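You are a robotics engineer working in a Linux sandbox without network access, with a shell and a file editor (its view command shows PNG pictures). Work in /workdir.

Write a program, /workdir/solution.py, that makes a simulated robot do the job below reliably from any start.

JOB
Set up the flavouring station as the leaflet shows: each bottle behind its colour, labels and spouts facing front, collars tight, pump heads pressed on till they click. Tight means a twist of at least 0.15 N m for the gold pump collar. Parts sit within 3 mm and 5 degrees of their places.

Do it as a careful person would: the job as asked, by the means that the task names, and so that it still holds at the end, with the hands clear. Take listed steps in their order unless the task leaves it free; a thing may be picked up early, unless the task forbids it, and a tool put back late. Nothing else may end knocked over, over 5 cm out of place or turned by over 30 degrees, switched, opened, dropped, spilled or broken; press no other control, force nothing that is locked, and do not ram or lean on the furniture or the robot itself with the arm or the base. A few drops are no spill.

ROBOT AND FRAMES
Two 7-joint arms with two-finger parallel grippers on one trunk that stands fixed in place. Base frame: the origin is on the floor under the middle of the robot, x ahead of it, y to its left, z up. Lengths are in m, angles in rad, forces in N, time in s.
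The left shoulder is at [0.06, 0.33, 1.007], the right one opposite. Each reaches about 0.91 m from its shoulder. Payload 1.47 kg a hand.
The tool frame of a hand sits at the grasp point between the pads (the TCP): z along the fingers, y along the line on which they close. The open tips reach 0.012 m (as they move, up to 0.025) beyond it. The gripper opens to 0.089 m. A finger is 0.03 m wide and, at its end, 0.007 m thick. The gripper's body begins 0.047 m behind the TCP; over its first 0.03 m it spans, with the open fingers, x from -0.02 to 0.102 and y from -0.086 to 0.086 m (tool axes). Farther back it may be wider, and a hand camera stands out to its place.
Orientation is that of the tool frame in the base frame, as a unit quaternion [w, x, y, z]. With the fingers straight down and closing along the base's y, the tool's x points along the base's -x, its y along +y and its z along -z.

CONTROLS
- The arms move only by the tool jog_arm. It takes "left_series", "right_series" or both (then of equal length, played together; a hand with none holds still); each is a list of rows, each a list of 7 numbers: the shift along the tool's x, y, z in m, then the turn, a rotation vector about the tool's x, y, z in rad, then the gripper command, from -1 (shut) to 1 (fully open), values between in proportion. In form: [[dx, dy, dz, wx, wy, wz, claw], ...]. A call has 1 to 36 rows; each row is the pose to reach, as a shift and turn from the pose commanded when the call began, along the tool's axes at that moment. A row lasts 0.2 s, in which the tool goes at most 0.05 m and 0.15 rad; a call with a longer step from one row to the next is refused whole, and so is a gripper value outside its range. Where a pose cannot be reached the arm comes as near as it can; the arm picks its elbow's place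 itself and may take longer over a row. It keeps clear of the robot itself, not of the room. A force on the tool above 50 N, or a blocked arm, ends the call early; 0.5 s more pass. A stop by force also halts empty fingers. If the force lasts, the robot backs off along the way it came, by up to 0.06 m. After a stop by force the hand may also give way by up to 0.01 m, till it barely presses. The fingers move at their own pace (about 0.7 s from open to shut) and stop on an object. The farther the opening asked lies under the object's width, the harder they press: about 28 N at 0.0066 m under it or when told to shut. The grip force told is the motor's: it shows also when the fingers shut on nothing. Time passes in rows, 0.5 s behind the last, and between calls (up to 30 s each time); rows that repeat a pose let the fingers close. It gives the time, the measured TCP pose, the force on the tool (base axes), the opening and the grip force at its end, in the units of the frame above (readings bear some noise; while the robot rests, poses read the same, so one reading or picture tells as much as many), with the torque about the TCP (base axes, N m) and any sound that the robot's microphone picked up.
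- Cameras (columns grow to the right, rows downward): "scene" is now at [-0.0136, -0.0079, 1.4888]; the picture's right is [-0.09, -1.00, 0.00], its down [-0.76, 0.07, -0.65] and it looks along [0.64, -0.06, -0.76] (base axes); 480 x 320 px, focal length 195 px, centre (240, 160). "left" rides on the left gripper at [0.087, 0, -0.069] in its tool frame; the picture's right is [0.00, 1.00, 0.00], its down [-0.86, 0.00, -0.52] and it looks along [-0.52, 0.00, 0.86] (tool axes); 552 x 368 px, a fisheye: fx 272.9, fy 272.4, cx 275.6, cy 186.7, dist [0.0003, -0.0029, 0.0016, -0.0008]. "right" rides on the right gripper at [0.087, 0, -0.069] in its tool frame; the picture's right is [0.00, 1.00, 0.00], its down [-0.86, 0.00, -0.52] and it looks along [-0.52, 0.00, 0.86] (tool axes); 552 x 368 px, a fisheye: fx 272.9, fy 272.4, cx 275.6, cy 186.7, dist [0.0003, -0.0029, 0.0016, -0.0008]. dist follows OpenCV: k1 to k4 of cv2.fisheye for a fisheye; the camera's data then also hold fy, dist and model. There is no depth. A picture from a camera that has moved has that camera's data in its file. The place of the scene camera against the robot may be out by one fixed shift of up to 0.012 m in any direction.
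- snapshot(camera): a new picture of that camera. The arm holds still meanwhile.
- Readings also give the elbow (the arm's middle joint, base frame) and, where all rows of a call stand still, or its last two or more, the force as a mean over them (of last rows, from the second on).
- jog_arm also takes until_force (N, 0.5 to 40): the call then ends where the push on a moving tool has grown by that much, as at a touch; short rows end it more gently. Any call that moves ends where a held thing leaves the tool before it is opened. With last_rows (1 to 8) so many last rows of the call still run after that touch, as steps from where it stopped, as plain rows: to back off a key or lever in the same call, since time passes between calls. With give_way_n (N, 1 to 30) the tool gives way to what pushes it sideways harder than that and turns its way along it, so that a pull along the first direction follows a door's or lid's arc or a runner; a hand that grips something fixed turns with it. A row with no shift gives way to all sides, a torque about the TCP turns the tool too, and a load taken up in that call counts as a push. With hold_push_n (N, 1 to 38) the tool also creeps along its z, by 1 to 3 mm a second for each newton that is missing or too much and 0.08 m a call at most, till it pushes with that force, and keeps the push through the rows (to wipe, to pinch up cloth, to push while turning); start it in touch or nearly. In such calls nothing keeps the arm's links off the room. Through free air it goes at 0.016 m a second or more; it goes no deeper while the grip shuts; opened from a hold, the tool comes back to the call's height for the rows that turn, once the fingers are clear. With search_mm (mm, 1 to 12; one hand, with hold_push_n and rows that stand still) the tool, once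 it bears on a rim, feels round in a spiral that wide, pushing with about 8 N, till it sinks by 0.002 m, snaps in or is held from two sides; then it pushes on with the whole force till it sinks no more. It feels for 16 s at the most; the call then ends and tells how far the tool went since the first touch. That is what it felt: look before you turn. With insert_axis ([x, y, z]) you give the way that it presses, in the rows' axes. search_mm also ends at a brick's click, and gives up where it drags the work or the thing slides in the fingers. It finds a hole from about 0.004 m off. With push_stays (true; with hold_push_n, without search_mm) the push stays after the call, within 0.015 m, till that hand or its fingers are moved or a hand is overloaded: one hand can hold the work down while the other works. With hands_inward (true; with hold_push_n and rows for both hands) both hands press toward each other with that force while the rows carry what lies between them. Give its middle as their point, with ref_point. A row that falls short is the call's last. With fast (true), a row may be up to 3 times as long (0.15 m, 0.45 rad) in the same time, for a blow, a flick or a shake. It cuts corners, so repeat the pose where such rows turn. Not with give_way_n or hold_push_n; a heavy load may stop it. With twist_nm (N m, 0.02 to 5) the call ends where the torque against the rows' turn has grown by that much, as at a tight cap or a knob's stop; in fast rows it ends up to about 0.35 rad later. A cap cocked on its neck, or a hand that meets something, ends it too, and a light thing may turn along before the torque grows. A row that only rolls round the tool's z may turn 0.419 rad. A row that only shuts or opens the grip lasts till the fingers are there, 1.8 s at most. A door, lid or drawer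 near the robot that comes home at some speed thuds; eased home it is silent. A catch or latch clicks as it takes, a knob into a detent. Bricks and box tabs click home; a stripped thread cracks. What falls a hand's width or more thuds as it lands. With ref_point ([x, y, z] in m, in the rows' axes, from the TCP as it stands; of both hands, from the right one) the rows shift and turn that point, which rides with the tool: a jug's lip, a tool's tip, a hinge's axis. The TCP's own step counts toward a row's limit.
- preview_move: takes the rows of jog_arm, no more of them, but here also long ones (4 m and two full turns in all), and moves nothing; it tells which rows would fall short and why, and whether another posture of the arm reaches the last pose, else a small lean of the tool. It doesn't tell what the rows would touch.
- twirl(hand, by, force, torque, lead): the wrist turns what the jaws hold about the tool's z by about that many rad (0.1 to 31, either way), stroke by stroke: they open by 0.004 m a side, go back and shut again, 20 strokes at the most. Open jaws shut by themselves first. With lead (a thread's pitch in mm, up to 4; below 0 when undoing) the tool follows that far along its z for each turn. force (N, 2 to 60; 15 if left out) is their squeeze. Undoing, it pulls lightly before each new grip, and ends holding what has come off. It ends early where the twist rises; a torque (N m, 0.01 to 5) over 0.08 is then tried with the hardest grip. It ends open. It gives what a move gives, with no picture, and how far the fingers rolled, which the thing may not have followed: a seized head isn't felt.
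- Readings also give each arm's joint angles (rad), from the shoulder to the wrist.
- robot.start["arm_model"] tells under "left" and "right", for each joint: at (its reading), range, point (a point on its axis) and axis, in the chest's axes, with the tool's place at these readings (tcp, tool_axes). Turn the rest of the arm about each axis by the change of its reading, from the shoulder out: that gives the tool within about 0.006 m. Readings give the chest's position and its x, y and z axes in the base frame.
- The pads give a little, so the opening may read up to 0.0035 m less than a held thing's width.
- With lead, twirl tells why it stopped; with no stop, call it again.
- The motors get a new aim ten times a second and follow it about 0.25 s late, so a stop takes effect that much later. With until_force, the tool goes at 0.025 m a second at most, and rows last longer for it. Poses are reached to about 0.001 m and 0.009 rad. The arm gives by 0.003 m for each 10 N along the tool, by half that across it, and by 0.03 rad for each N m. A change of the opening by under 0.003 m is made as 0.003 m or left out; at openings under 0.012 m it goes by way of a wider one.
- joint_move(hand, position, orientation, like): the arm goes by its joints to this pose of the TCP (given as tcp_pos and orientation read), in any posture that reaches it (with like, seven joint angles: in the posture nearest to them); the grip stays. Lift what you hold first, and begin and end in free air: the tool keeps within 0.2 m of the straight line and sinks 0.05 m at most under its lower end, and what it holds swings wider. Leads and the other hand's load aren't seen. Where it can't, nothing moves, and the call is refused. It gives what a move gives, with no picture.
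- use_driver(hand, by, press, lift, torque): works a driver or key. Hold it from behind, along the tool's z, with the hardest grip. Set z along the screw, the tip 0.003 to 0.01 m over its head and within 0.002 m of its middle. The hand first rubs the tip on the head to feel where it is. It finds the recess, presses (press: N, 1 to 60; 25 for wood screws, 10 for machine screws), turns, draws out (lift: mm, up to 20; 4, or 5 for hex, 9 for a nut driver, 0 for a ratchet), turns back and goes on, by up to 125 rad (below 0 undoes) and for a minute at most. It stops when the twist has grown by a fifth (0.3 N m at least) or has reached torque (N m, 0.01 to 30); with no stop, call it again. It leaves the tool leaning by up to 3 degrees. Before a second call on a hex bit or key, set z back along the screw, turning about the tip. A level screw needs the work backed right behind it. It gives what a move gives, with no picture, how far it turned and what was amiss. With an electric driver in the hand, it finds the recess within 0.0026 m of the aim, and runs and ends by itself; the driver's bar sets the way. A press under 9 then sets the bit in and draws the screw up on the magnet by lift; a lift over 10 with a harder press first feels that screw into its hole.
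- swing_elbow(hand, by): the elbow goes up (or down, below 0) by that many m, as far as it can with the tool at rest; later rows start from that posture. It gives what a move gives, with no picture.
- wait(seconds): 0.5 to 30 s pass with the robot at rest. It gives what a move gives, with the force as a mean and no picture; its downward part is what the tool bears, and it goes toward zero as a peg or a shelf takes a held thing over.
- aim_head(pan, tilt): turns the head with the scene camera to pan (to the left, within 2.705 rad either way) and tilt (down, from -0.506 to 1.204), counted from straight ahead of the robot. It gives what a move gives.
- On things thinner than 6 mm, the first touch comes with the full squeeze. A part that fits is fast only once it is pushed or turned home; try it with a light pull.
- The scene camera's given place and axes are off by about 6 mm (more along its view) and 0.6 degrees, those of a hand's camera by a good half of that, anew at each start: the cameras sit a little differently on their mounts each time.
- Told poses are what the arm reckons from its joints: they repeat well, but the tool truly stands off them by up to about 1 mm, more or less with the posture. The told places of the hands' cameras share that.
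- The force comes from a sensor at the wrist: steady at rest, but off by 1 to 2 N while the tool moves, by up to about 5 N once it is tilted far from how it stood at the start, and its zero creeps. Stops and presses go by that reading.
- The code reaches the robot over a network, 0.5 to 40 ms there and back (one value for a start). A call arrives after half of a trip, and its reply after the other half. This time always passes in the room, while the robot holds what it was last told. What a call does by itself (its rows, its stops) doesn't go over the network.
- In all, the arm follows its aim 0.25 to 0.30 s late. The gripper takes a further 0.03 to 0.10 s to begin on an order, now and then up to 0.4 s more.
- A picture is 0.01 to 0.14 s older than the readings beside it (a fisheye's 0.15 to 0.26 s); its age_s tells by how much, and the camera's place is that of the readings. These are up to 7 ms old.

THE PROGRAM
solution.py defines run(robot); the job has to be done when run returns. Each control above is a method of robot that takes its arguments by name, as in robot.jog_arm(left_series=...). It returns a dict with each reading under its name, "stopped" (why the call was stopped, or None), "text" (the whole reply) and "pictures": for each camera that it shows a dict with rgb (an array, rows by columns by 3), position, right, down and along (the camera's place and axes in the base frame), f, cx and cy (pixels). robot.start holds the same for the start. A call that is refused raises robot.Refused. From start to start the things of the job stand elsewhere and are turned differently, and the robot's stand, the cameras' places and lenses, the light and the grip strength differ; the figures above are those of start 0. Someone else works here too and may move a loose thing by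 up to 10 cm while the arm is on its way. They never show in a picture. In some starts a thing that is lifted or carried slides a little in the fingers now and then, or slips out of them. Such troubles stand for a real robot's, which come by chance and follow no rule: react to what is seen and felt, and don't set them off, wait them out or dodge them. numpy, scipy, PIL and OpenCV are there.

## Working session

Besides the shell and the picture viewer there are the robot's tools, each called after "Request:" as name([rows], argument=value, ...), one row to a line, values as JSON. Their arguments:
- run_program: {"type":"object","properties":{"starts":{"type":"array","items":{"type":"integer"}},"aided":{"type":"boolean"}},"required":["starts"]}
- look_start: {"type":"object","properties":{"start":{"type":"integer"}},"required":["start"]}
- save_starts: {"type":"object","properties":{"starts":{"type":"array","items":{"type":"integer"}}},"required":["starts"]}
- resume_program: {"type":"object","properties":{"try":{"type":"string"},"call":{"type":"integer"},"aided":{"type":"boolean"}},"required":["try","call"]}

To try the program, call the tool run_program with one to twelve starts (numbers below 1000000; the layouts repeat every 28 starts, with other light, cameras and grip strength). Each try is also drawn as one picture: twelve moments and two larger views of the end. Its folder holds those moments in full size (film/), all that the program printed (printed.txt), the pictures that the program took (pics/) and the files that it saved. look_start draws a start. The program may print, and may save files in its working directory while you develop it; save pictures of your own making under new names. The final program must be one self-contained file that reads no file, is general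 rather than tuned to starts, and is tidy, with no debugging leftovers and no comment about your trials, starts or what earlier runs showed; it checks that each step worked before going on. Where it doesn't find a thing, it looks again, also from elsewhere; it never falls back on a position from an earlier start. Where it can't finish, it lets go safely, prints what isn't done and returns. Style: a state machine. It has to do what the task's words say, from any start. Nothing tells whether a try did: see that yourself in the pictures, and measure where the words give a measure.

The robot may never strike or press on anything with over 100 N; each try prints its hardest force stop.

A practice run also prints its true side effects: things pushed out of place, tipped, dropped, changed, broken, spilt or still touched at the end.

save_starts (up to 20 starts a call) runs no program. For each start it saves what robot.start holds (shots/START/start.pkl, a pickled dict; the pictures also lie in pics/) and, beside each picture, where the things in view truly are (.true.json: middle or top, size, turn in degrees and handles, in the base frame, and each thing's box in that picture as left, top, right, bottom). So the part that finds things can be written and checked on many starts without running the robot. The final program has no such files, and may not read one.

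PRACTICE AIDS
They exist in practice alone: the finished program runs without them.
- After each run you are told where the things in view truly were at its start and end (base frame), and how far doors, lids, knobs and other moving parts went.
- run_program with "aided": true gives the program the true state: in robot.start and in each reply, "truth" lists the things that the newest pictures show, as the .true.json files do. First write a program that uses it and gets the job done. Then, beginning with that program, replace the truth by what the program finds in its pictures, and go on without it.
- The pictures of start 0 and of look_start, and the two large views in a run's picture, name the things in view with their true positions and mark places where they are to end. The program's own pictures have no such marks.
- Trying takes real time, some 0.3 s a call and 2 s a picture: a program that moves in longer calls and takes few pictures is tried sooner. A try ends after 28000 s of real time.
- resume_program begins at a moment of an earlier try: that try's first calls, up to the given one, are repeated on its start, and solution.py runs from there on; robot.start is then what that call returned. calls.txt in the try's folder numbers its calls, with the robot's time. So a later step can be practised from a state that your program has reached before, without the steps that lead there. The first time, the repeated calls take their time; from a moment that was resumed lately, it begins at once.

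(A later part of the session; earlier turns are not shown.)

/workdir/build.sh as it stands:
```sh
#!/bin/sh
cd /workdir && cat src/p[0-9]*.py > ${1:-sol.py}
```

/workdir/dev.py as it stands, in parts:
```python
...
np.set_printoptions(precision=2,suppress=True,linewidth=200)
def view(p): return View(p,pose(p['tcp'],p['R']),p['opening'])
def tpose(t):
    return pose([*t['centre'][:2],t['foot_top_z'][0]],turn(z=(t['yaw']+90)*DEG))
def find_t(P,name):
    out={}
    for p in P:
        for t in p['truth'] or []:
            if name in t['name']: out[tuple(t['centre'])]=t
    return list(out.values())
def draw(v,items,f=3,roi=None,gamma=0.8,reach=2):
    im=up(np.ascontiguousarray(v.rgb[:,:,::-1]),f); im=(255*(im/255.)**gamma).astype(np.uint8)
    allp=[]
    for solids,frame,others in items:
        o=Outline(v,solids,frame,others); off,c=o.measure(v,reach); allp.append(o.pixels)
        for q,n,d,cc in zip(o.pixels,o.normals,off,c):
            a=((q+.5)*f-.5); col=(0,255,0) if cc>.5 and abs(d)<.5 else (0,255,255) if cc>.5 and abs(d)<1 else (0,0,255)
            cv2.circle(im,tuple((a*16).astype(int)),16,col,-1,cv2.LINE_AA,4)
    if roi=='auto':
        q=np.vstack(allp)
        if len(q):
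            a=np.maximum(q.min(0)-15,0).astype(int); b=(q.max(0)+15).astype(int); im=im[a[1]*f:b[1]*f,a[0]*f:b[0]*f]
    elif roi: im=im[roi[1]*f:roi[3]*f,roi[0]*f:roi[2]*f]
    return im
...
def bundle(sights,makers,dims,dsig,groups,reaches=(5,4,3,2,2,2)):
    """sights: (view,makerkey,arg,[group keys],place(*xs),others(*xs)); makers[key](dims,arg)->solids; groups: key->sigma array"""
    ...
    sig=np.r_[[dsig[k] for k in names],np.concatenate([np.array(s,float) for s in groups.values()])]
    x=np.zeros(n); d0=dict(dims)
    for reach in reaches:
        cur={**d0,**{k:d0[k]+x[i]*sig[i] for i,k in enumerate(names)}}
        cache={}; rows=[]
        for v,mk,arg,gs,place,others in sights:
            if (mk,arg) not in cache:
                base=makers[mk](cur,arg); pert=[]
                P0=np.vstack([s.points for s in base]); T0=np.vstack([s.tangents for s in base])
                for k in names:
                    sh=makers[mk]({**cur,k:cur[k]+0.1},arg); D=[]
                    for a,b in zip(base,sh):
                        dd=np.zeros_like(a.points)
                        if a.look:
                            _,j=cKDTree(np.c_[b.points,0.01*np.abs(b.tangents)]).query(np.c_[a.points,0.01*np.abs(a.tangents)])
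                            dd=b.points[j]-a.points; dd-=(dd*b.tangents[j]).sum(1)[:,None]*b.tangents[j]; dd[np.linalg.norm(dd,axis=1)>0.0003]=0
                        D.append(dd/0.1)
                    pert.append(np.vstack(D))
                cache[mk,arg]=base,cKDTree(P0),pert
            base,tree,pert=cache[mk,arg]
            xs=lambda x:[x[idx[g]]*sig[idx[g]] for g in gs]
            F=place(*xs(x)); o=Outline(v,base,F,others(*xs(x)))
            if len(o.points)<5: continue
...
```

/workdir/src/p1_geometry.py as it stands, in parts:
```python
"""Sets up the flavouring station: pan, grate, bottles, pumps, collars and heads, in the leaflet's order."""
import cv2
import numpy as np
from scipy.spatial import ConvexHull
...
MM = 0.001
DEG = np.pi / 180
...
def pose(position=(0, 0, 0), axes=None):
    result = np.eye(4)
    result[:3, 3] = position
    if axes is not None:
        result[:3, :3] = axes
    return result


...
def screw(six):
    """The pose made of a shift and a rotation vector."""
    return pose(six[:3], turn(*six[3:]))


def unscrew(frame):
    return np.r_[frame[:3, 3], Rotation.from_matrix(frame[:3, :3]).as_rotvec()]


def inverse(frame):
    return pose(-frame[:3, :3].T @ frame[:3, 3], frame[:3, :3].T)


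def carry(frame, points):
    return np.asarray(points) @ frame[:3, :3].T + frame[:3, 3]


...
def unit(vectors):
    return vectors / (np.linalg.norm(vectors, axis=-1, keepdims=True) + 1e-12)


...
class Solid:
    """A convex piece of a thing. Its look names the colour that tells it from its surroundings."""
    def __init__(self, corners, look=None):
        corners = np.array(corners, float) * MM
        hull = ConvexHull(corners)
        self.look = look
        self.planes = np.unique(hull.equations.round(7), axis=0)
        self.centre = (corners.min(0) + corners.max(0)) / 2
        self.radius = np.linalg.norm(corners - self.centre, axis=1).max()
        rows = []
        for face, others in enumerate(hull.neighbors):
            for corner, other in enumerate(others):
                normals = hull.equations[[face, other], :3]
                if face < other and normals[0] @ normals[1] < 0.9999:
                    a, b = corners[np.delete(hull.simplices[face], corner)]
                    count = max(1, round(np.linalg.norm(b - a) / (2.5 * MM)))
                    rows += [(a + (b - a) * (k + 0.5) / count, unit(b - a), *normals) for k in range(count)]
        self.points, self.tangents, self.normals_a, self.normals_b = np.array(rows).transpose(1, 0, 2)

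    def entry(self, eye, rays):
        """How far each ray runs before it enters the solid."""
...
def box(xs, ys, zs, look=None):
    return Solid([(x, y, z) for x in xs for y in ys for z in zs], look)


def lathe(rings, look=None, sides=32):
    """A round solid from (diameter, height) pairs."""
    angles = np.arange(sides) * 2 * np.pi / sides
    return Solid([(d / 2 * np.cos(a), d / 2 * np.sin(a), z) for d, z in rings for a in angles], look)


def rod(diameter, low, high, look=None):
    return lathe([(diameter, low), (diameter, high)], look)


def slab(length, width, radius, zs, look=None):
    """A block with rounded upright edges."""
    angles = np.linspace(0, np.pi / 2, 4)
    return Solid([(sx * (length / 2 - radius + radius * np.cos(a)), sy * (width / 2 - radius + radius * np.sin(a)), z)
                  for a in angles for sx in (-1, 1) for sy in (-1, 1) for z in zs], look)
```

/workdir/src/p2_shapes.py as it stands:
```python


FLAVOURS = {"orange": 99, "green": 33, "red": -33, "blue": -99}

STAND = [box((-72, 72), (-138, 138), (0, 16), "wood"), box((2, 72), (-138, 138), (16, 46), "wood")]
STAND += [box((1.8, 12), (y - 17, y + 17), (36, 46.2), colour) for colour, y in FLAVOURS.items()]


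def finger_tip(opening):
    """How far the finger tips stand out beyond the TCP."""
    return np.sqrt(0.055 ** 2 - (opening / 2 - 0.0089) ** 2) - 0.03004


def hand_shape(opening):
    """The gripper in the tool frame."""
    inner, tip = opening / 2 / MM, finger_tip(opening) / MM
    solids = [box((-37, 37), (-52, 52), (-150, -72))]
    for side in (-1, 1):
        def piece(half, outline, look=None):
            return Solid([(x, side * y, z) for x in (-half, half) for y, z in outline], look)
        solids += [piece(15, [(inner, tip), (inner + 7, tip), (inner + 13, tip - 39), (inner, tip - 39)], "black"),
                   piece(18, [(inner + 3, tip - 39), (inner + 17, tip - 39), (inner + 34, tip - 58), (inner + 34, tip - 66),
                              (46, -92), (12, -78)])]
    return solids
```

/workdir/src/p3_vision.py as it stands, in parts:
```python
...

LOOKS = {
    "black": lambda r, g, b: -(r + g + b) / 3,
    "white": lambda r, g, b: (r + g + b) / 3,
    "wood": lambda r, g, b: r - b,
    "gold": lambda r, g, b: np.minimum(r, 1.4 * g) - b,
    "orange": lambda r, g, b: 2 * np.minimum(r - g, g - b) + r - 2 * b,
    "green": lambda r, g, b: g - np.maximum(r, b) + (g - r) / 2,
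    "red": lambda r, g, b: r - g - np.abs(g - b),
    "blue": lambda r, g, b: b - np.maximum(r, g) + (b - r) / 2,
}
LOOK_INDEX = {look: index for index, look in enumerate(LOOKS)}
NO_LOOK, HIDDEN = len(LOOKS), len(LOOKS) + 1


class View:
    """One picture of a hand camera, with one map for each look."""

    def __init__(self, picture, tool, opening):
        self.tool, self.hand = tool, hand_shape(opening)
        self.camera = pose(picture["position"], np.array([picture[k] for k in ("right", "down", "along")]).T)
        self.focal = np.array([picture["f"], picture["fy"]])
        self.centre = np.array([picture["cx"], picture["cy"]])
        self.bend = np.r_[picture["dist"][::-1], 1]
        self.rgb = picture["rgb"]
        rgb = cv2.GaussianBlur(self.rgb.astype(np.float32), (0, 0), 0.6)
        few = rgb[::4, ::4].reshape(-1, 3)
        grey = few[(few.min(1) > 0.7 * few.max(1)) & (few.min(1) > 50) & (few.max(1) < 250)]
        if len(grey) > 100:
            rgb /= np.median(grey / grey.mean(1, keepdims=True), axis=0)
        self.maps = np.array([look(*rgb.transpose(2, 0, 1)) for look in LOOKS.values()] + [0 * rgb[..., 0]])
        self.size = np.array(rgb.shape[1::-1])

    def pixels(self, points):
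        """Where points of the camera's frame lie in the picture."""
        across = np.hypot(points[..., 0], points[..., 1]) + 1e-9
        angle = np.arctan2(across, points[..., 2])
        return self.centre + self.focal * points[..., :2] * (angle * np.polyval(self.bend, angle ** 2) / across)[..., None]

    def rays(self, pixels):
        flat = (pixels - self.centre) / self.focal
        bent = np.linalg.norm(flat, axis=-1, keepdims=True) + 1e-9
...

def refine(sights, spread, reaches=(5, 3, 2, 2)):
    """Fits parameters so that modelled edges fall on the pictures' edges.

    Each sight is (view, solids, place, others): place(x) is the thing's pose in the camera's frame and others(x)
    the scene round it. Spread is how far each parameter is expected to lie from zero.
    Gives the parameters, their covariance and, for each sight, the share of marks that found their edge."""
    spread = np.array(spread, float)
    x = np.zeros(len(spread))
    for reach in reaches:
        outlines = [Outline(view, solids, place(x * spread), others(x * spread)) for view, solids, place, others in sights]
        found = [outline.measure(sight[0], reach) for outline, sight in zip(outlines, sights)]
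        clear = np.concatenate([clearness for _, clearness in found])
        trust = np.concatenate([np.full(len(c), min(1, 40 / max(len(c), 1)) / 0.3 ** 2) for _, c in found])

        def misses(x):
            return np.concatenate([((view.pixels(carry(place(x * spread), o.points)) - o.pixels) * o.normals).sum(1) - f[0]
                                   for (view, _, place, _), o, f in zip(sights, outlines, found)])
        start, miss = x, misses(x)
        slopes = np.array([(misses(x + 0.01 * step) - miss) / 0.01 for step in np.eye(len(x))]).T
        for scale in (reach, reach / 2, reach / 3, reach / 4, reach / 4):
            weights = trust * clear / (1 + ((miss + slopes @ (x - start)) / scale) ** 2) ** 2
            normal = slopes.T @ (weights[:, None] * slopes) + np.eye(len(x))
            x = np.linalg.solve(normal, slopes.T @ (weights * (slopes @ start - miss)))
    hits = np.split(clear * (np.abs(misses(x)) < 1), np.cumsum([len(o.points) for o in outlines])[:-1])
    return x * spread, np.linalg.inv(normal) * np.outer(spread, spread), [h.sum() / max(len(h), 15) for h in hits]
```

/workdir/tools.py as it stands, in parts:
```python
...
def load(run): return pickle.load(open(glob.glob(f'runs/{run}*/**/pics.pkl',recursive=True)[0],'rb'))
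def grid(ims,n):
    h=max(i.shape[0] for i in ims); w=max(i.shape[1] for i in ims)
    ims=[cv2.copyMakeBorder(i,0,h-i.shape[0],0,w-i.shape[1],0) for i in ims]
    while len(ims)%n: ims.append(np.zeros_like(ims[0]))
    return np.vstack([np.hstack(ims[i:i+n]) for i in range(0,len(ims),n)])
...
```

View /workdir/v/b.png

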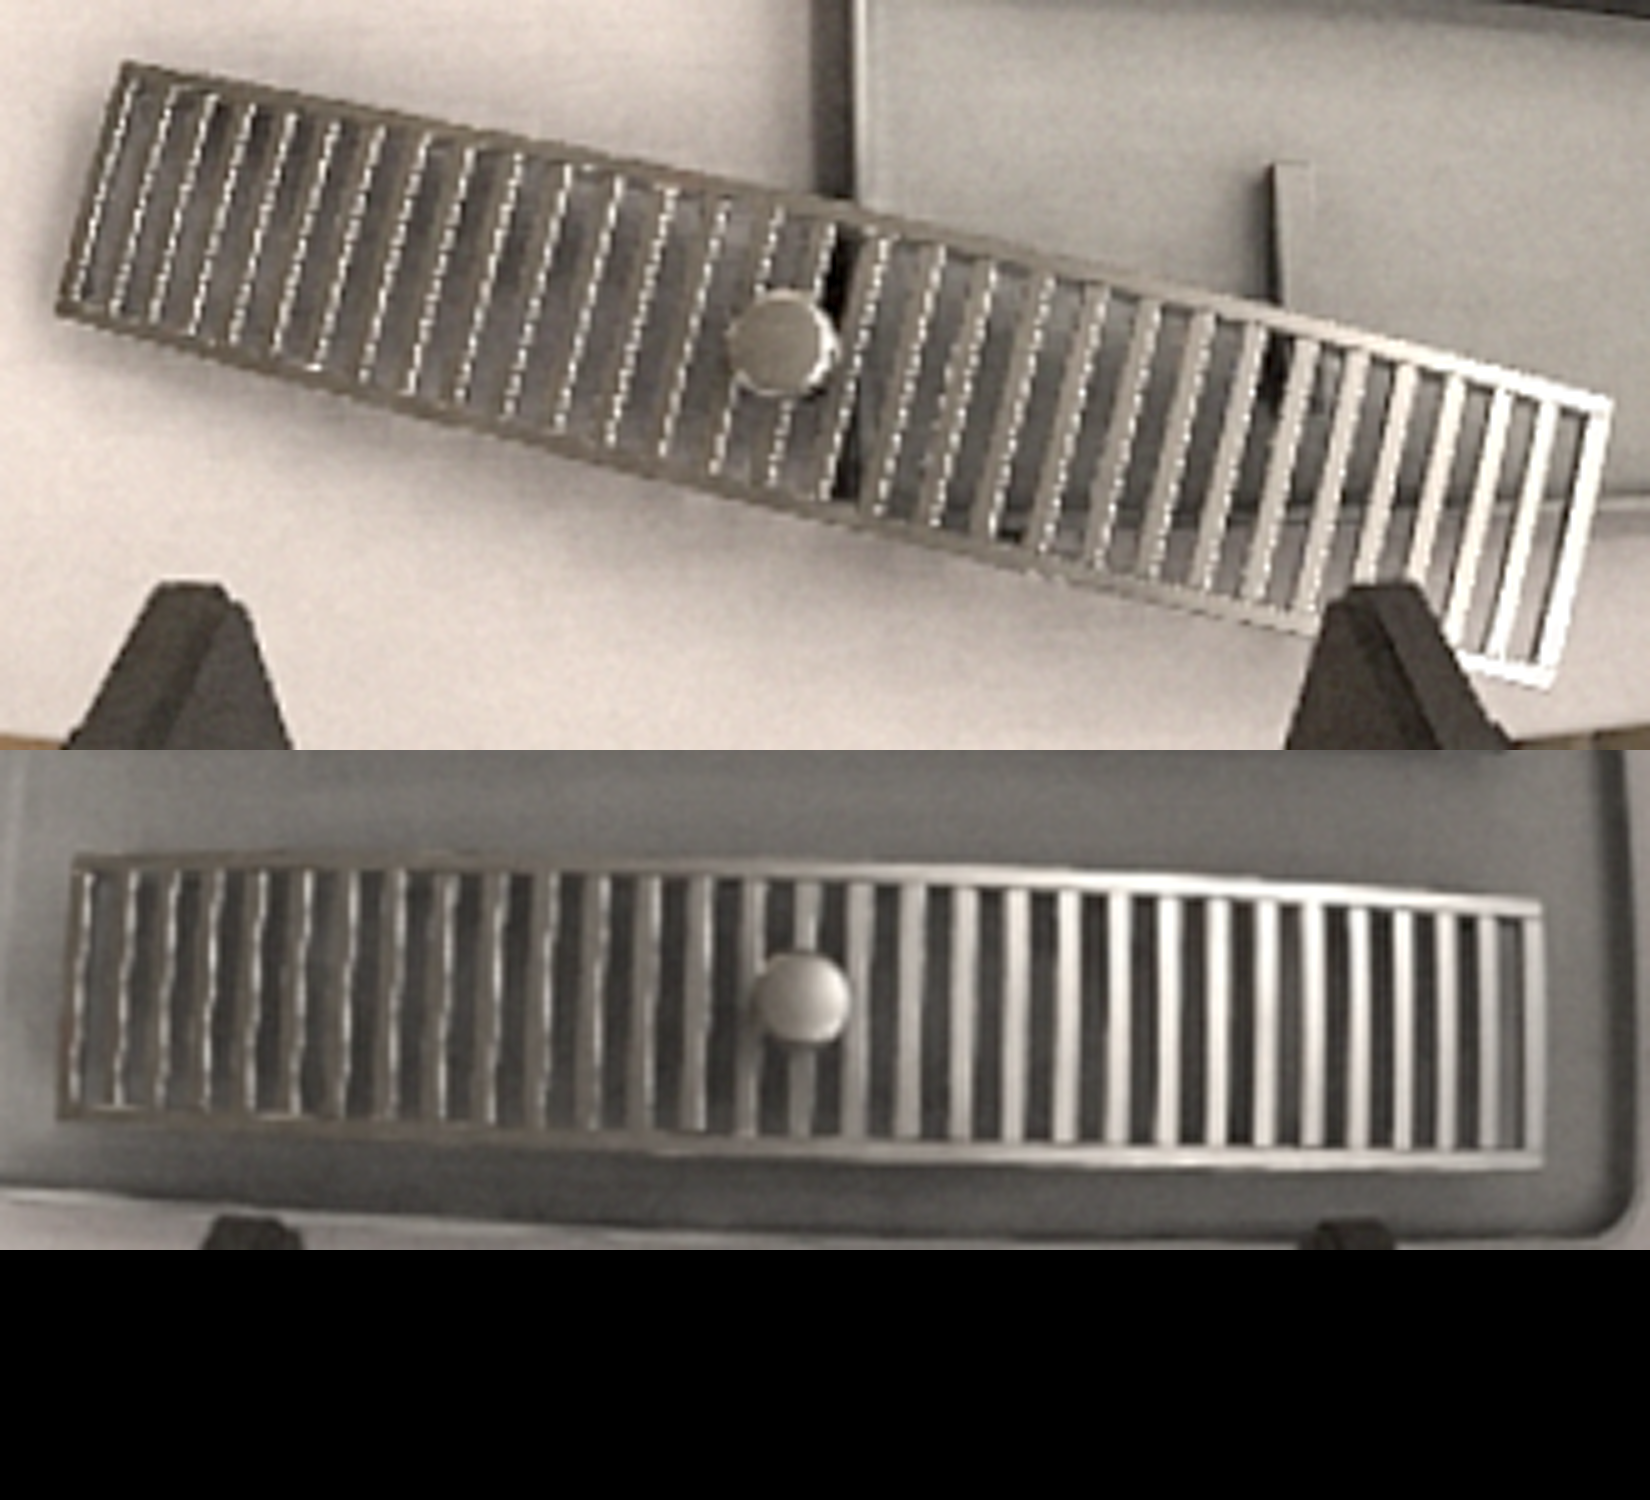

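View /workdir/v/a.png

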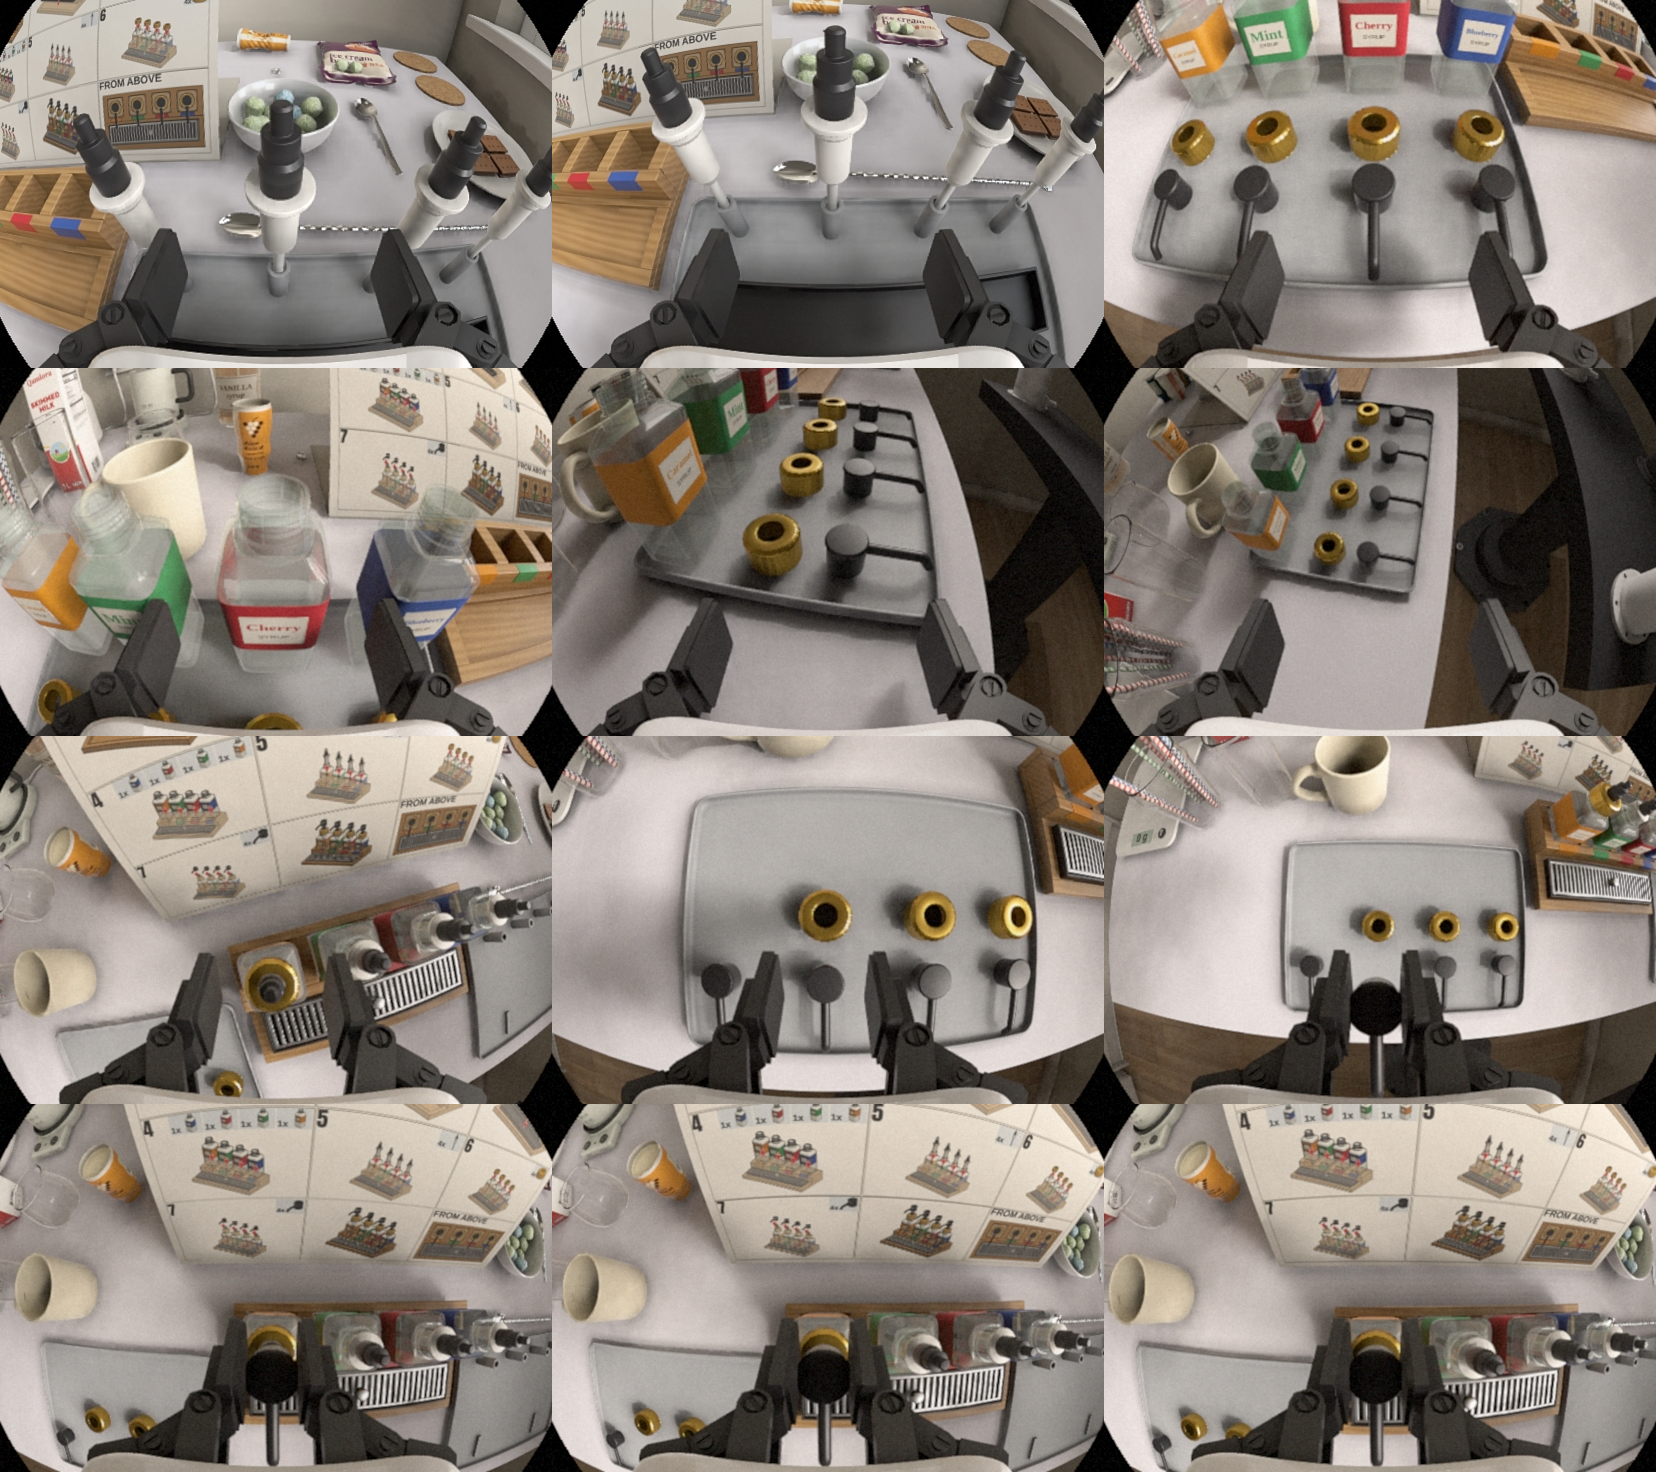

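```bash
cd /workdir && python3 - <<'EOF'
s=open('src/p3_vision.py').read()
a=s.index('LOOKS = {'); b=s.index('def refine')
new='''LOOKS = {
    "black": lambda r, g, b: -(r + g + b) / 3,
    "white": lambda r, g, b: (r + g + b) / 3,
    "wood": lambda r, g, b: r - b,
    "gold": lambda r, g, b: np.minimum(r, 1.4 * g) - b,
    "orange": lambda r, g, b: 2 * np.minimum(r - g, g - b) + r - 2 * b + (r + g + b) / 3,
    "green": lambda r, g, b: g - np.maximum(r, b) + (g - r) / 2,
    "red": lambda r, g, b: r - g - np.abs(g - b),
    "blue": lambda r, g, b: b - np.maximum(r, g) + (b - r) / 2,
    "ribbed": lambda r, g, b: 4 * cv2.GaussianBlur(np.abs(g - cv2.GaussianBlur(g, (0, 0), 2)), (0, 0), 2.5),
    "shiny": lambda r, g, b: 0 * r,
    None: lambda r, g, b: 0 * r,
}
LOOK = {look: index for index, look in enumerate(LOOKS)}


class View:
    """One picture of a hand camera, with a map for each look that is high where that look is."""

    def __init__(self, picture, told_mount, mount, opening):
        axes = Rotation.from_matrix(np.array([picture[key] for key in ("right", "down", "along")]).T).as_matrix()
        self.tool = pose(picture["position"], axes) @ inverse(told_mount)
        self.camera = self.tool @ mount
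        self.opening = opening
        self.focal = np.array([picture["f"], picture["fy"]])
        self.centre = np.array([picture["cx"], picture["cy"]]) - 0.5
        self.bend = np.r_[picture["dist"][::-1], 1]
        self.rgb = picture["rgb"]
        self.size = np.array(self.rgb.shape[1::-1])
        rgb = cv2.GaussianBlur(self.rgb.astype(np.float32), (0, 0), 0.6)
        few = rgb[::4, ::4].reshape(-1, 3)
        grey = few[(few.min(1) > 0.7 * few.max(1)) & (few.min(1) > 50) & (few.max(1) < 250)]
        if len(grey) > 100:
            rgb /= np.median(grey / grey.mean(1, keepdims=True), axis=0)
        self.maps = np.array([look(*cv2.split(rgb)) for look in LOOKS.values()])
        self.free = self.free_area(hand_shape(opening), inverse(mount))

    def free_area(self, solids, frame):
        """The pixels inside the lens's circle that the hand does not cover."""
        covered = np.ones(self.rgb.shape[:2], np.uint8)
        cv2.circle(covered, tuple(map(int, self.centre)), int(0.98 * self.focal[0]), 0, -1)
        covered[:2] = covered[int(0.89 * self.size[1]):] = covered[:, :2] = covered[:, -2:] = 1
        for solid in solids:
            cv2.fillConvexPoly(covered, cv2.convexHull(self.pixels(carry(frame, solid.points)).round().astype(np.int32)), 1)
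        return cv2.dilate(covered, np.ones((5, 5))) == 0

    def pixels(self, points):
        """Where points of the camera's frame lie in the picture."""
        across = np.hypot(points[..., 0], points[..., 1]) + 1e-9
        angle = np.arctan2(across, points[..., 2])
        return self.centre + self.focal * points[..., :2] * (angle * np.polyval(self.bend, angle ** 2) / across)[..., None]

    def rays(self, pixels):
        flat = (pixels - self.centre) / self.focal
        bent = np.linalg.norm(flat, axis=-1, keepdims=True) + 1e-9
        angle = bent / np.polyval(self.bend, bent ** 2)
        return np.concatenate([flat / bent * np.sin(angle), np.cos(angle)], axis=-1)

    def shows(self, pixels):
        nearest = np.clip(pixels + 0.5, 0, self.size - 1).astype(int)
        return self.free[nearest[..., 1], nearest[..., 0]]

    def sample(self, looks, pixels):
        pixels = np.clip(pixels, 0, self.size - 1.001)
        corner = pixels.astype(int)
        (u, v), (a, b) = np.moveaxis(corner, -1, 0), np.moveaxis(pixels - corner, -1, 0)
        return ((1 - b) * ((1 - a) * self.maps[looks, v, u] + a * self.maps[looks, v, u + 1])
                + b * ((1 - a) * self.maps[looks, v + 1, u] + a * self.maps[looks, v + 1, u + 1]))

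    def light(self, pixels):
        return self.sample(LOOK["white"], pixels) + 20


def cast(scene, rays):
    """Depth and look of what each ray meets first. The scene lists (solids, pose in the camera's frame)."""
    depths, looks = np.full(len(rays), np.inf), np.full(len(rays), LOOK[None])
    for solids, frame in scene:
        eye, local = inverse(frame)[:3, 3], rays @ frame[:3, :3]
        for solid in solids:
            depth = solid.entry(eye, local)
            looks[depth < depths] = LOOK[solid.look]
            depths = np.minimum(depth, depths)
    return depths, looks


def thinned(keep, most):
    chosen = np.flatnonzero(keep)
    return chosen[np.linspace(0, len(chosen) - 1, min(len(chosen), most)).astype(int)]


class Outline:
    """Marks along those edges of a thing at which the picture should change from one look to another."""

    def __init__(self, view, solids, frame, others=(), most=400):
        eye = inverse(frame)[:3, 3]
        points, tangents, normals_a, normals_b = np.concatenate([solid.marks for solid in solids if solid.look], axis=1)
        front_a, front_b = (((eye - points) * normals).sum(1) > 0 for normals in (normals_a, normals_b))
        keep = (front_a != front_b) | (front_a & ((normals_a * normals_b).sum(1) < 0.8))
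        keep = thinned(keep & view.shows(view.pixels(carry(frame, points))), 3 * most)
        points, tangents = points[keep], tangents[keep]
        pixels, normals, length = self.lines(view, frame, points, tangents)
        probes = view.rays(np.vstack([pixels + k * normals for k in (0, -0.4, 0.4, -2, 2)]))
        depths, looks = (values.reshape(5, -1) for values in cast([(solids, frame), *others], probes))
        distance = np.linalg.norm(carry(frame, points), axis=1)
        keep = (depths[0] > distance - 0.7 * MM) & (length > 0.3 * view.focal[0] * MM / distance)
        keep = thinned(keep & (looks[1] != looks[2]) & (looks[1:3] == looks[3:]).all(0), most)
        self.points, self.tangents, self.pixels, self.normals = points[keep], tangents[keep], pixels[keep], normals[keep]
        self.inner, self.outer = looks[1:3, keep]
        self.either_way = np.minimum(self.inner, self.outer) == LOOK["shiny"]
        self.inner[self.either_way] = LOOK["white"]

    @staticmethod
    def lines(view, frame, points, tangents):
        pixels = view.pixels(carry(frame, points))
        along = view.pixels(carry(frame, points + MM * tangents)) - pixels
        return pixels, unit(along) @ [[0, 1], [-1, 0]], np.linalg.norm(along, axis=1)

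    def signal(self, view, pixels):
        """What should fall across each mark, from its inner side to its outer."""
        return view.sample(self.inner, pixels) - view.sample(self.outer, pixels)

    def measure(self, view, reach):
        """Looks for each mark's edge within reach pixels; gives its offset along the normal and its clearness."""
        steps = np.arange(-reach - 1, reach + 1.01, 0.5)
        lines = self.pixels + steps[:, None, None] * self.normals
        aside = self.normals @ [[0, 1], [-1, 0]]
        profile = sum(self.signal(view, lines + k * aside) for k in (-1, 0, 1)) / 3
        fall = profile[:-2] - profile[2:]
        fall = np.where(self.either_way, np.abs(fall), fall)
        peak = (fall[1:-1] >= fall[:-2]) & (fall[1:-1] > fall[2:])
        best = (np.where(peak, fall[1:-1], 0) * np.exp(-0.5 * (steps[2:-2, None] / reach) ** 2)).argmax(0)
        marks = np.arange(len(best))
        before, at, after = (fall[best + k, marks] for k in range(3))
        offsets = steps[best + 2] + 0.25 * (after - before) / np.maximum(2 * at - before - after, 1e-6)
        clearness = np.clip(at / view.light(self.pixels) / 0.06 - 0.2, 0, 1) * peak[best, marks]
        return np.where(clearness > 0, offsets, 0), clearness

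    def agreement(self, view, frame, shifts, width):
        """How well the picture bears the outline out (at most 1) for each shift of the frame."""
        _, normals, _ = self.lines(view, frame, self.points, self.tangents)
        pixels = view.pixels(carry(frame, self.points) + shifts[:, None])
        fall = self.signal(view, pixels - width * normals) - self.signal(view, pixels + width * normals)
        fall = np.where(self.either_way, np.abs(fall), fall)
        shown = view.shows(pixels)
        return (np.tanh(fall / view.light(pixels) / 0.25) * shown).sum(1) / np.maximum(shown.sum(1), max(0.8 * len(self.points), 15))


'''
open('src/p3_vision.py','w').write(s[:a]+new+s[b:])
s=open('src/p1_geometry.py').read()
s=s.replace("        self.points, self.tangents, self.normals_a, self.normals_b = np.array(rows).transpose(1, 0, 2)\n","        self.marks = np.array(rows).transpose(1, 0, 2)\n        self.points = self.marks[0]\n")
s=s.replace('import cv2\n','from functools import lru_cache\n\nimport cv2\n')
open('src/p1_geometry.py','w').write(s)
s=open('src/p2_shapes.py').read()
s=s[:s.index('def hand_shape')]+'''@lru_cache(None)
def hand_shape(opening):
    """The fingers and their links in the tool frame."""
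    inner, tip = opening / 2 / MM, finger_tip(opening) / MM
    solids = []
    for side in (-1, 1):
        def piece(half, outline, look=None):
            return Solid([(x, side * (inner + y), tip + z) for x in (-half, half) for y, z in outline], look)
        solids += [piece(13.7, [(0, -2.8), (2, -2.8), (2, -38.8), (0, -38.8)], "black"),
                   piece(14.9, [(2, -1.9), (7.8, -1.9), (9.2, -40.8), (2, -40.8)], "black"),
                   piece(19, [(3, -41), (16, -40), (19, -48), (33, -57), (35, -66), (3, -66)])]
    return solids
'''
open('src/p2_shapes.py','w').write(s)
s=open('dev.py').read()
s=s.replace("def view(p): return View(p,pose(p['tcp'],p['R']),p['opening'])","""def campose(p): return pose(p['position'],Rotation.from_matrix(np.array([p[k] for k in('right','down','along')]).T).as_matrix())
def told(P,h):
    L=[inverse(pose(p['tcp'],p['R']))@campose(p) for p in P if p['cam']==h]
    return L[0]@screw(np.mean([unscrew(inverse(L[0])@l) for l in L],0))
def view(p,T,M=None): return View(p,T,T if M is None else M,p['opening'])""")
s=s.replace("np.vstack([s.tangents for s in base])","0").replace("b.tangents","b.marks[1]").replace("a.tangents","a.marks[1]")
s=s.replace("off,c=o.measure(v,reach); allp","off,c=o.measure(v,reach); allp")
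open('dev.py','w').write(s)
EOF
./build.sh
cat > t2.py <<'EOF'
from dev import *
import copy
def stand(d,_):
    return [box((d['f'],72),(-138,138),(0,d['rim']),'wood'),box((d['bf'],d['back']),(-138,138),(d['rim'],46),'wood')]+[box((d['bf']-.2,d['pb']),(y-17,y+17),(d['pl'],46.2),c) for c,y in FLAVOURS.items()]
def hand(d,op):
    inner,tip=op/2/MM+d['in'],finger_tip(op)/MM; out=[]
    for side in(-1,1):
        piece=lambda half,ol,look=None: Solid([(x+d['x0'],side*(inner+y),tip+z) for x in(-half,half) for y,z in ol],look)
        out+=[piece(d['ph'],[(0,d['p0']),(2,d['p0']),(2,d['p1']),(0,d['p1'])],'black'),
              piece(d['fh'],[(2,d['f0']),(d['t0'],d['f0']),(d['t1'],-40.8),(2,-40.8)],'black'),
              piece(19,[(3,-41),(16,-40),(19,-48),(33,-57),(35,-66),(3,-66)])]
    return out
dims=dict(f=-72,rim=19,bf=2.5,back=72,pb=11,pl=31,p0=-2.8,p1=-38.8,ph=13.7,fh=14.9,f0=-1.9,t0=7.8,t1=9.2,x0=0); dims['in']=0
dsig={k:2 for k in dims if k!='x0'}
sights=[];groups={};TO={}
old=pickle.load(open('v/cal.pkl','rb'))
for s in (0,3,5,7,10,14):
    P=load('010_start%d'%s); St=tpose(find_t(P,'stand')[0]); groups['S',s]=[.0003,.0003,.002]
    for i,p in enumerate(P):
        if p['cam']=='scene' or p['tag']!='stand': continue
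        h=p['cam']; T=TO[s,h]=told(P,h); M=T@screw(old['M',s,h]); v=view(p,T,M); groups['M',s,h]=[.006]*3+[.01]*3
        groups['V',s,i]=[.0005]*3+[.001]*3
        sights.append((v,'stand',0,[('M',s,h),('S',s),('V',s,i)],lambda m,a,e,v=v,St=St:inverse(v.camera@screw(e)@screw(m))@St@screw([a[0],a[1],0,0,0,a[2]]),lambda m,a,e:[]))
        w=copy.copy(v); w.free=v.free_area([],0)
        sights.append((w,'hand',0.0888,[('M',s,h)],lambda m,v=v:inverse(v.camera@screw(m))@v.tool,lambda m:[]))
D,X=bundle(sights,dict(stand=stand,hand=hand),dims,dsig,groups,(4,3,2,2))
out={}
for k,x in X.items():
    if k[0]=='M': M=TO[k[1:]]@screw(old[k])@screw(x); out[k[1:]]=(TO[k[1:]],M); y=unscrew(inverse(TO[k[1:]])@M); print(k,y[:3]*1e3,y[3:]/DEG)
print(np.std([x for k,x in X.items() if k[0]=='V' and x.any()],0)*1e3)
pickle.dump(out,open('v/mounts.pkl','wb'))
EOF
python3 t2.py
cat > t4.py <<'EOF'
from dev import *
MO=pickle.load(open('v/mounts.pkl','rb'))
def bottle(d,c):
    return [slab(d['bw'],d['bw'],d['br'],(d['b0'],d['b1']),c),slab(d['bw'],d['bw'],d['br'],(d['b1'],d['b1']+.1)),box((-d['bw']/2-.1,0),(-d['lw'],d['lw']),(d['l0'],d['l1']),'white')]
def pump(d,_):
    return [rod(d['pd0'],72,112,'white'),rod(d['fd'],d['fz0'],d['fz1'],'white'),lathe([(d['pd1'],d['fz1']),(d['pd1'],d['pz1']),(d['pd2'],d['pz1b'])],'black'),rod(d['pd2'],d['pz1b'],d['pz2'],'black'),rod(d['pd3'],d['pz2'],d['pz3'],'black')]
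def collar(d,_):
    return [lathe([(d['cd'],0),(d['cd'],d['cz']),(d['cd1'],d['cz1'])],'gold'),rod(d['ch'],20,d['cz1']+.1)]
def head(d,_):
    a=np.arange(12)*np.pi/6
    return [lathe([(d['hd'],0),(d['hd'],d['hz']),(d['hd1'],d['hz1'])],'black'),Solid([(x,d['sd']/2*np.cos(t),d['sz']+d['sd']/2*np.sin(t)) for x in(-d['sl'],0) for t in a],'black')]
def pan(d,_): return [box((-d['nw'],d['nw']),(-d['nl'],d['nl']),(0,d['nz']),'black')]
def grate(d,_):
    return [box((-d['gw'],d['gw']),(-d['gl'],d['gl']),(d['g0'],d['g1']),'shiny'),rod(d['kd'],d['g1'],d['kz'],'shiny')]+[box((-d['sw'],d['sw']),((k+.5)*d['gp']-d['ss'],(k+.5)*d['gp']+d['ss']),(d['g1']-1,d['g1']+.05),'black') for k in range(-15,15)]
dims=dict(bw=48.4,br=5,b0=46,b1=89,lw=17,l0=52,l1=82,pd0=16,fd=26,fz0=112,fz1=115,pd1=16,pz1=128,pz1b=130,pd2=12,pz2=141,pd3=6.4,pz3=150,cd=36,cz=17,cd1=31,cz1=21,ch=16.5,hd=24,hz=21,hd1=22,hz1=22,sd=5.5,sz=17,sl=55,nw=26,nl=125,nz=16,gw=22,gl=121,g0=0,g1=11,kd=14,kz=25,sw=19,gp=8,ss=2.5)
import sys
makers=dict(bottle=bottle,pump=pump,collar=collar,head=head,pan=pan,grate=grate)
fixed=('cz1','hz1','hz','hd1','pz3','nz','kz')
sights=[];groups={}
COL=dict(caramel='orange',mint='green',cherry='red',blueberry='blue')
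for s in (0,3,5,7,10,14):
    P=load('010_start%d'%s)
    if s==0: P=P+[dict(p,tag='x'+p['tag'],truth=None) for p in load('005')]
    for i,p in enumerate(P):
        if p['cam']=='scene' or p['tag']=='stand': continue
        v=view(p,*MO[s,p['cam']]); groups['V',s,i]=[.0005]*3+[.001]*3
        for mk,tags in dict(bottle=('bottle','survey','xbottles','xcollars','small'),pump=('pump','pan','survey','xpumps'),collar=('small','xcollars','xheads'),head=('small','xheads','xcollars'),pan=('pan','grate'),grate=('grate','pan','xgrate')).items():
            if p['tag'] not in tags: continue
            for j,t in enumerate(find_t(P,{'pump':'tube','collar':'collar'}.get(mk,mk))):
                F=tpose(t); arg=[c for k,c in COL.items() if k in t['name']][0] if mk=='bottle' else 0
                if mk=='head': F=F@pose([.0215,0,0])
                if t['tilt']>1 or np.linalg.norm(F[:3,3]-v.camera[:3,3])>.4: continue
                groups[mk,s,j]=[.001,.001,.003]
                sights.append((v,mk,arg,[(mk,s,j),('V',s,i)],lambda a,e,v=v,F=F:inverse(v.camera@screw(e))@F@screw([a[0],a[1],0,0,0,a[2]]),lambda a,e:[]))
if __name__=='__main__':
  R={}
  for mk,pre in dict(bottle='bl',pump='pf',collar='c',head=('hd','sd','sz','sl'),pan='n',grate=('g','k','sw','ss')).items():
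    ss=[q for q in sights if q[1]==mk]; gs={g:groups[g] for q in ss for g in q[3]}
    D,X=bundle(ss,makers,dims,{k:(.1 if k=='gp' else 2) for k in dims if k.startswith(tuple(pre)) and k not in fixed},gs,(6,4,3,2,2) if mk!='grate' else (3,2,2,2))
    e=np.array([x for k,x in X.items() if k[0]==mk]); print(mk,len(ss),'dev from truth mean',e.mean(0)*1e3,'sd',e.std(0)*1e3)
    ims=[draw(v,[(makers[mk](D,arg),pl(*[X[g] for g in gs]),[])],f=3,roi='auto') for v,_,arg,gs,pl,ot in ss if len(Outline(v,makers[mk](D,arg),pl(*[X[g] for g in gs])).points)>20]
    R[mk]=ims
  pickle.dump(R,open('v/ims.pkl','wb'))
  fit=lambda im:cv2.resize(im,None,fx=min(1,270/max(im.shape[:2])),fy=min(1,270/max(im.shape[:2])),interpolation=cv2.INTER_AREA)
  cv2.imwrite('v/a.png',grid([fit(im) for mk in('bottle','pump','collar','head') for im in R[mk][::max(1,len(R[mk])//6)][:6]],6))
EOF
time python3 t4.py
```

```text
{'f': '-72.15±0.17', 'rim': '18.85±0.08', 'bf': '2.16±0.17', 'back': '71.47±0.17', 'pb': '10.75±0.16', 'pl': '30.95±0.13', 'p0': '-3.25±0.10', 'p1': '-38.80±2.00', 'ph': '13.81±0.03', 'fh': '14.52±0.05', 'f0': '-2.14±0.09', 't0': '8.13±0.04', 't1': '9.61±0.04', 'in': '-0.19±0.05'}
{'stand': (np.float64(0.14), np.float64(0.95)), 'hand': (np.float64(0.13), np.float64(0.96))}
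('M', 0, 'left') [ 1.65  1.69 -3.84] [-0.1   0.    0.14]
('M', 0, 'right') [-1.46  2.63 -4.54] [ 0.22 -0.36 -0.19]
('M', 3, 'left') [-2.88 -0.93  1.13] [ 0.56 -0.07  0.15]
('M', 3, 'right') [ -0.13   4.76 -11.73] [-0.02  0.02 -0.22]
('M', 5, 'left') [ 1.69  2.48 -6.67] [ 0.43 -0.57 -0.14]
('M', 5, 'right') [1.56 2.89 1.15] [ 0.25 -0.24  0.16]
('M', 7, 'left') [ 2.99  3.68 -1.  ] [ 0.15 -0.11  0.12]
('M', 7, 'right') [-2.45  2.19  1.46] [ 0.37 -0.25 -0.04]
('M', 10, 'left') [ 0.55 -0.47  3.34] [ 0.01 -0.33  0.02]
('M', 10, 'right') [1.27 4.07 0.37] [-0.03 -0.12  0.21]
('M', 14, 'left') [-1.58  3.47  3.06] [-0.16  0.06  0.27]
('M', 14, 'right') [ 0.24  2.3  -8.69] [ 0.26 -0.27  0.07]
[0.49 0.41 0.46 0.43 0.56 0.6 ]
{'bw': '47.88±0.04', 'br': '7.67±0.06', 'b0': '44.45±0.05', 'b1': '88.39±0.05', 'lw': '15.20±0.02', 'l0': '52.81±0.06', 'l1': '79.46±0.05'}
{'bottle': (np.float64(0.19), np.float64(0.98))}
bottle 80 dev from truth mean [-0.91  0.15  0.01] sd [0.29 0.41 2.51]
{'pd0': '16.88±0.05', 'fd': '26.92±0.04', 'fz0': '113.30±0.11', 'fz1': '115.83±0.05', 'pd1': '15.59±0.02', 'pz1': '129.96±0.09', 'pz1b': '130.00±2.00', 'pd2': '12.83±0.03', 'pz2': '140.59±0.05', 'pd3': '6.60±0.04'}
{'pump': (np.float64(0.21), np.float64(0.91))}
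pump 80 dev from truth mean [-0.16 -0.42 -0.  ] sd [0.42 0.53 0.04]
{'cd': '35.42±0.04', 'cz': '19.11±0.08', 'cd1': '31.95±0.13', 'ch': '16.50±2.00'}
{'collar': (np.float64(0.22), np.float64(0.97))}
collar 34 dev from truth mean [-0.3   0.14  0.03] sd [0.32 0.54 0.09]
{'hd': '24.83±0.06', 'sd': '6.55±0.05', 'sz': '15.31±0.08', 'sl': '54.32±0.23'}
{'head': (np.float64(0.26), np.float64(0.83))}
head 9 dev from truth mean [-0.82  1.08  2.04] sd [0.16 0.66 0.71]
{'nw': '25.83±0.03', 'nl': '124.77±0.10'}
{'pan': (np.float64(0.24), np.float64(0.92))}
pan 12 dev from truth mean [-0.08  0.51 -4.89] sd [0.28 0.44 3.65]
{'gw': '22.25±0.05', 'gl': '122.62±0.15', 'g0': '4.63±1.20', 'g1': '9.31±0.20', 'kd': '12.33±0.43', 'sw': '19.39±0.06', 'gp': '7.95±0.03', 'ss': '2.22±0.02'}
{'grate': (np.float64(0.22), np.float64(0.96))}
grate 7 dev from truth mean [-0.69 -0.62 -4.57] sd [0.14 0.28 2.63]
real	0m55.863s
user	0m44.677s
sys	0m5.737s
```

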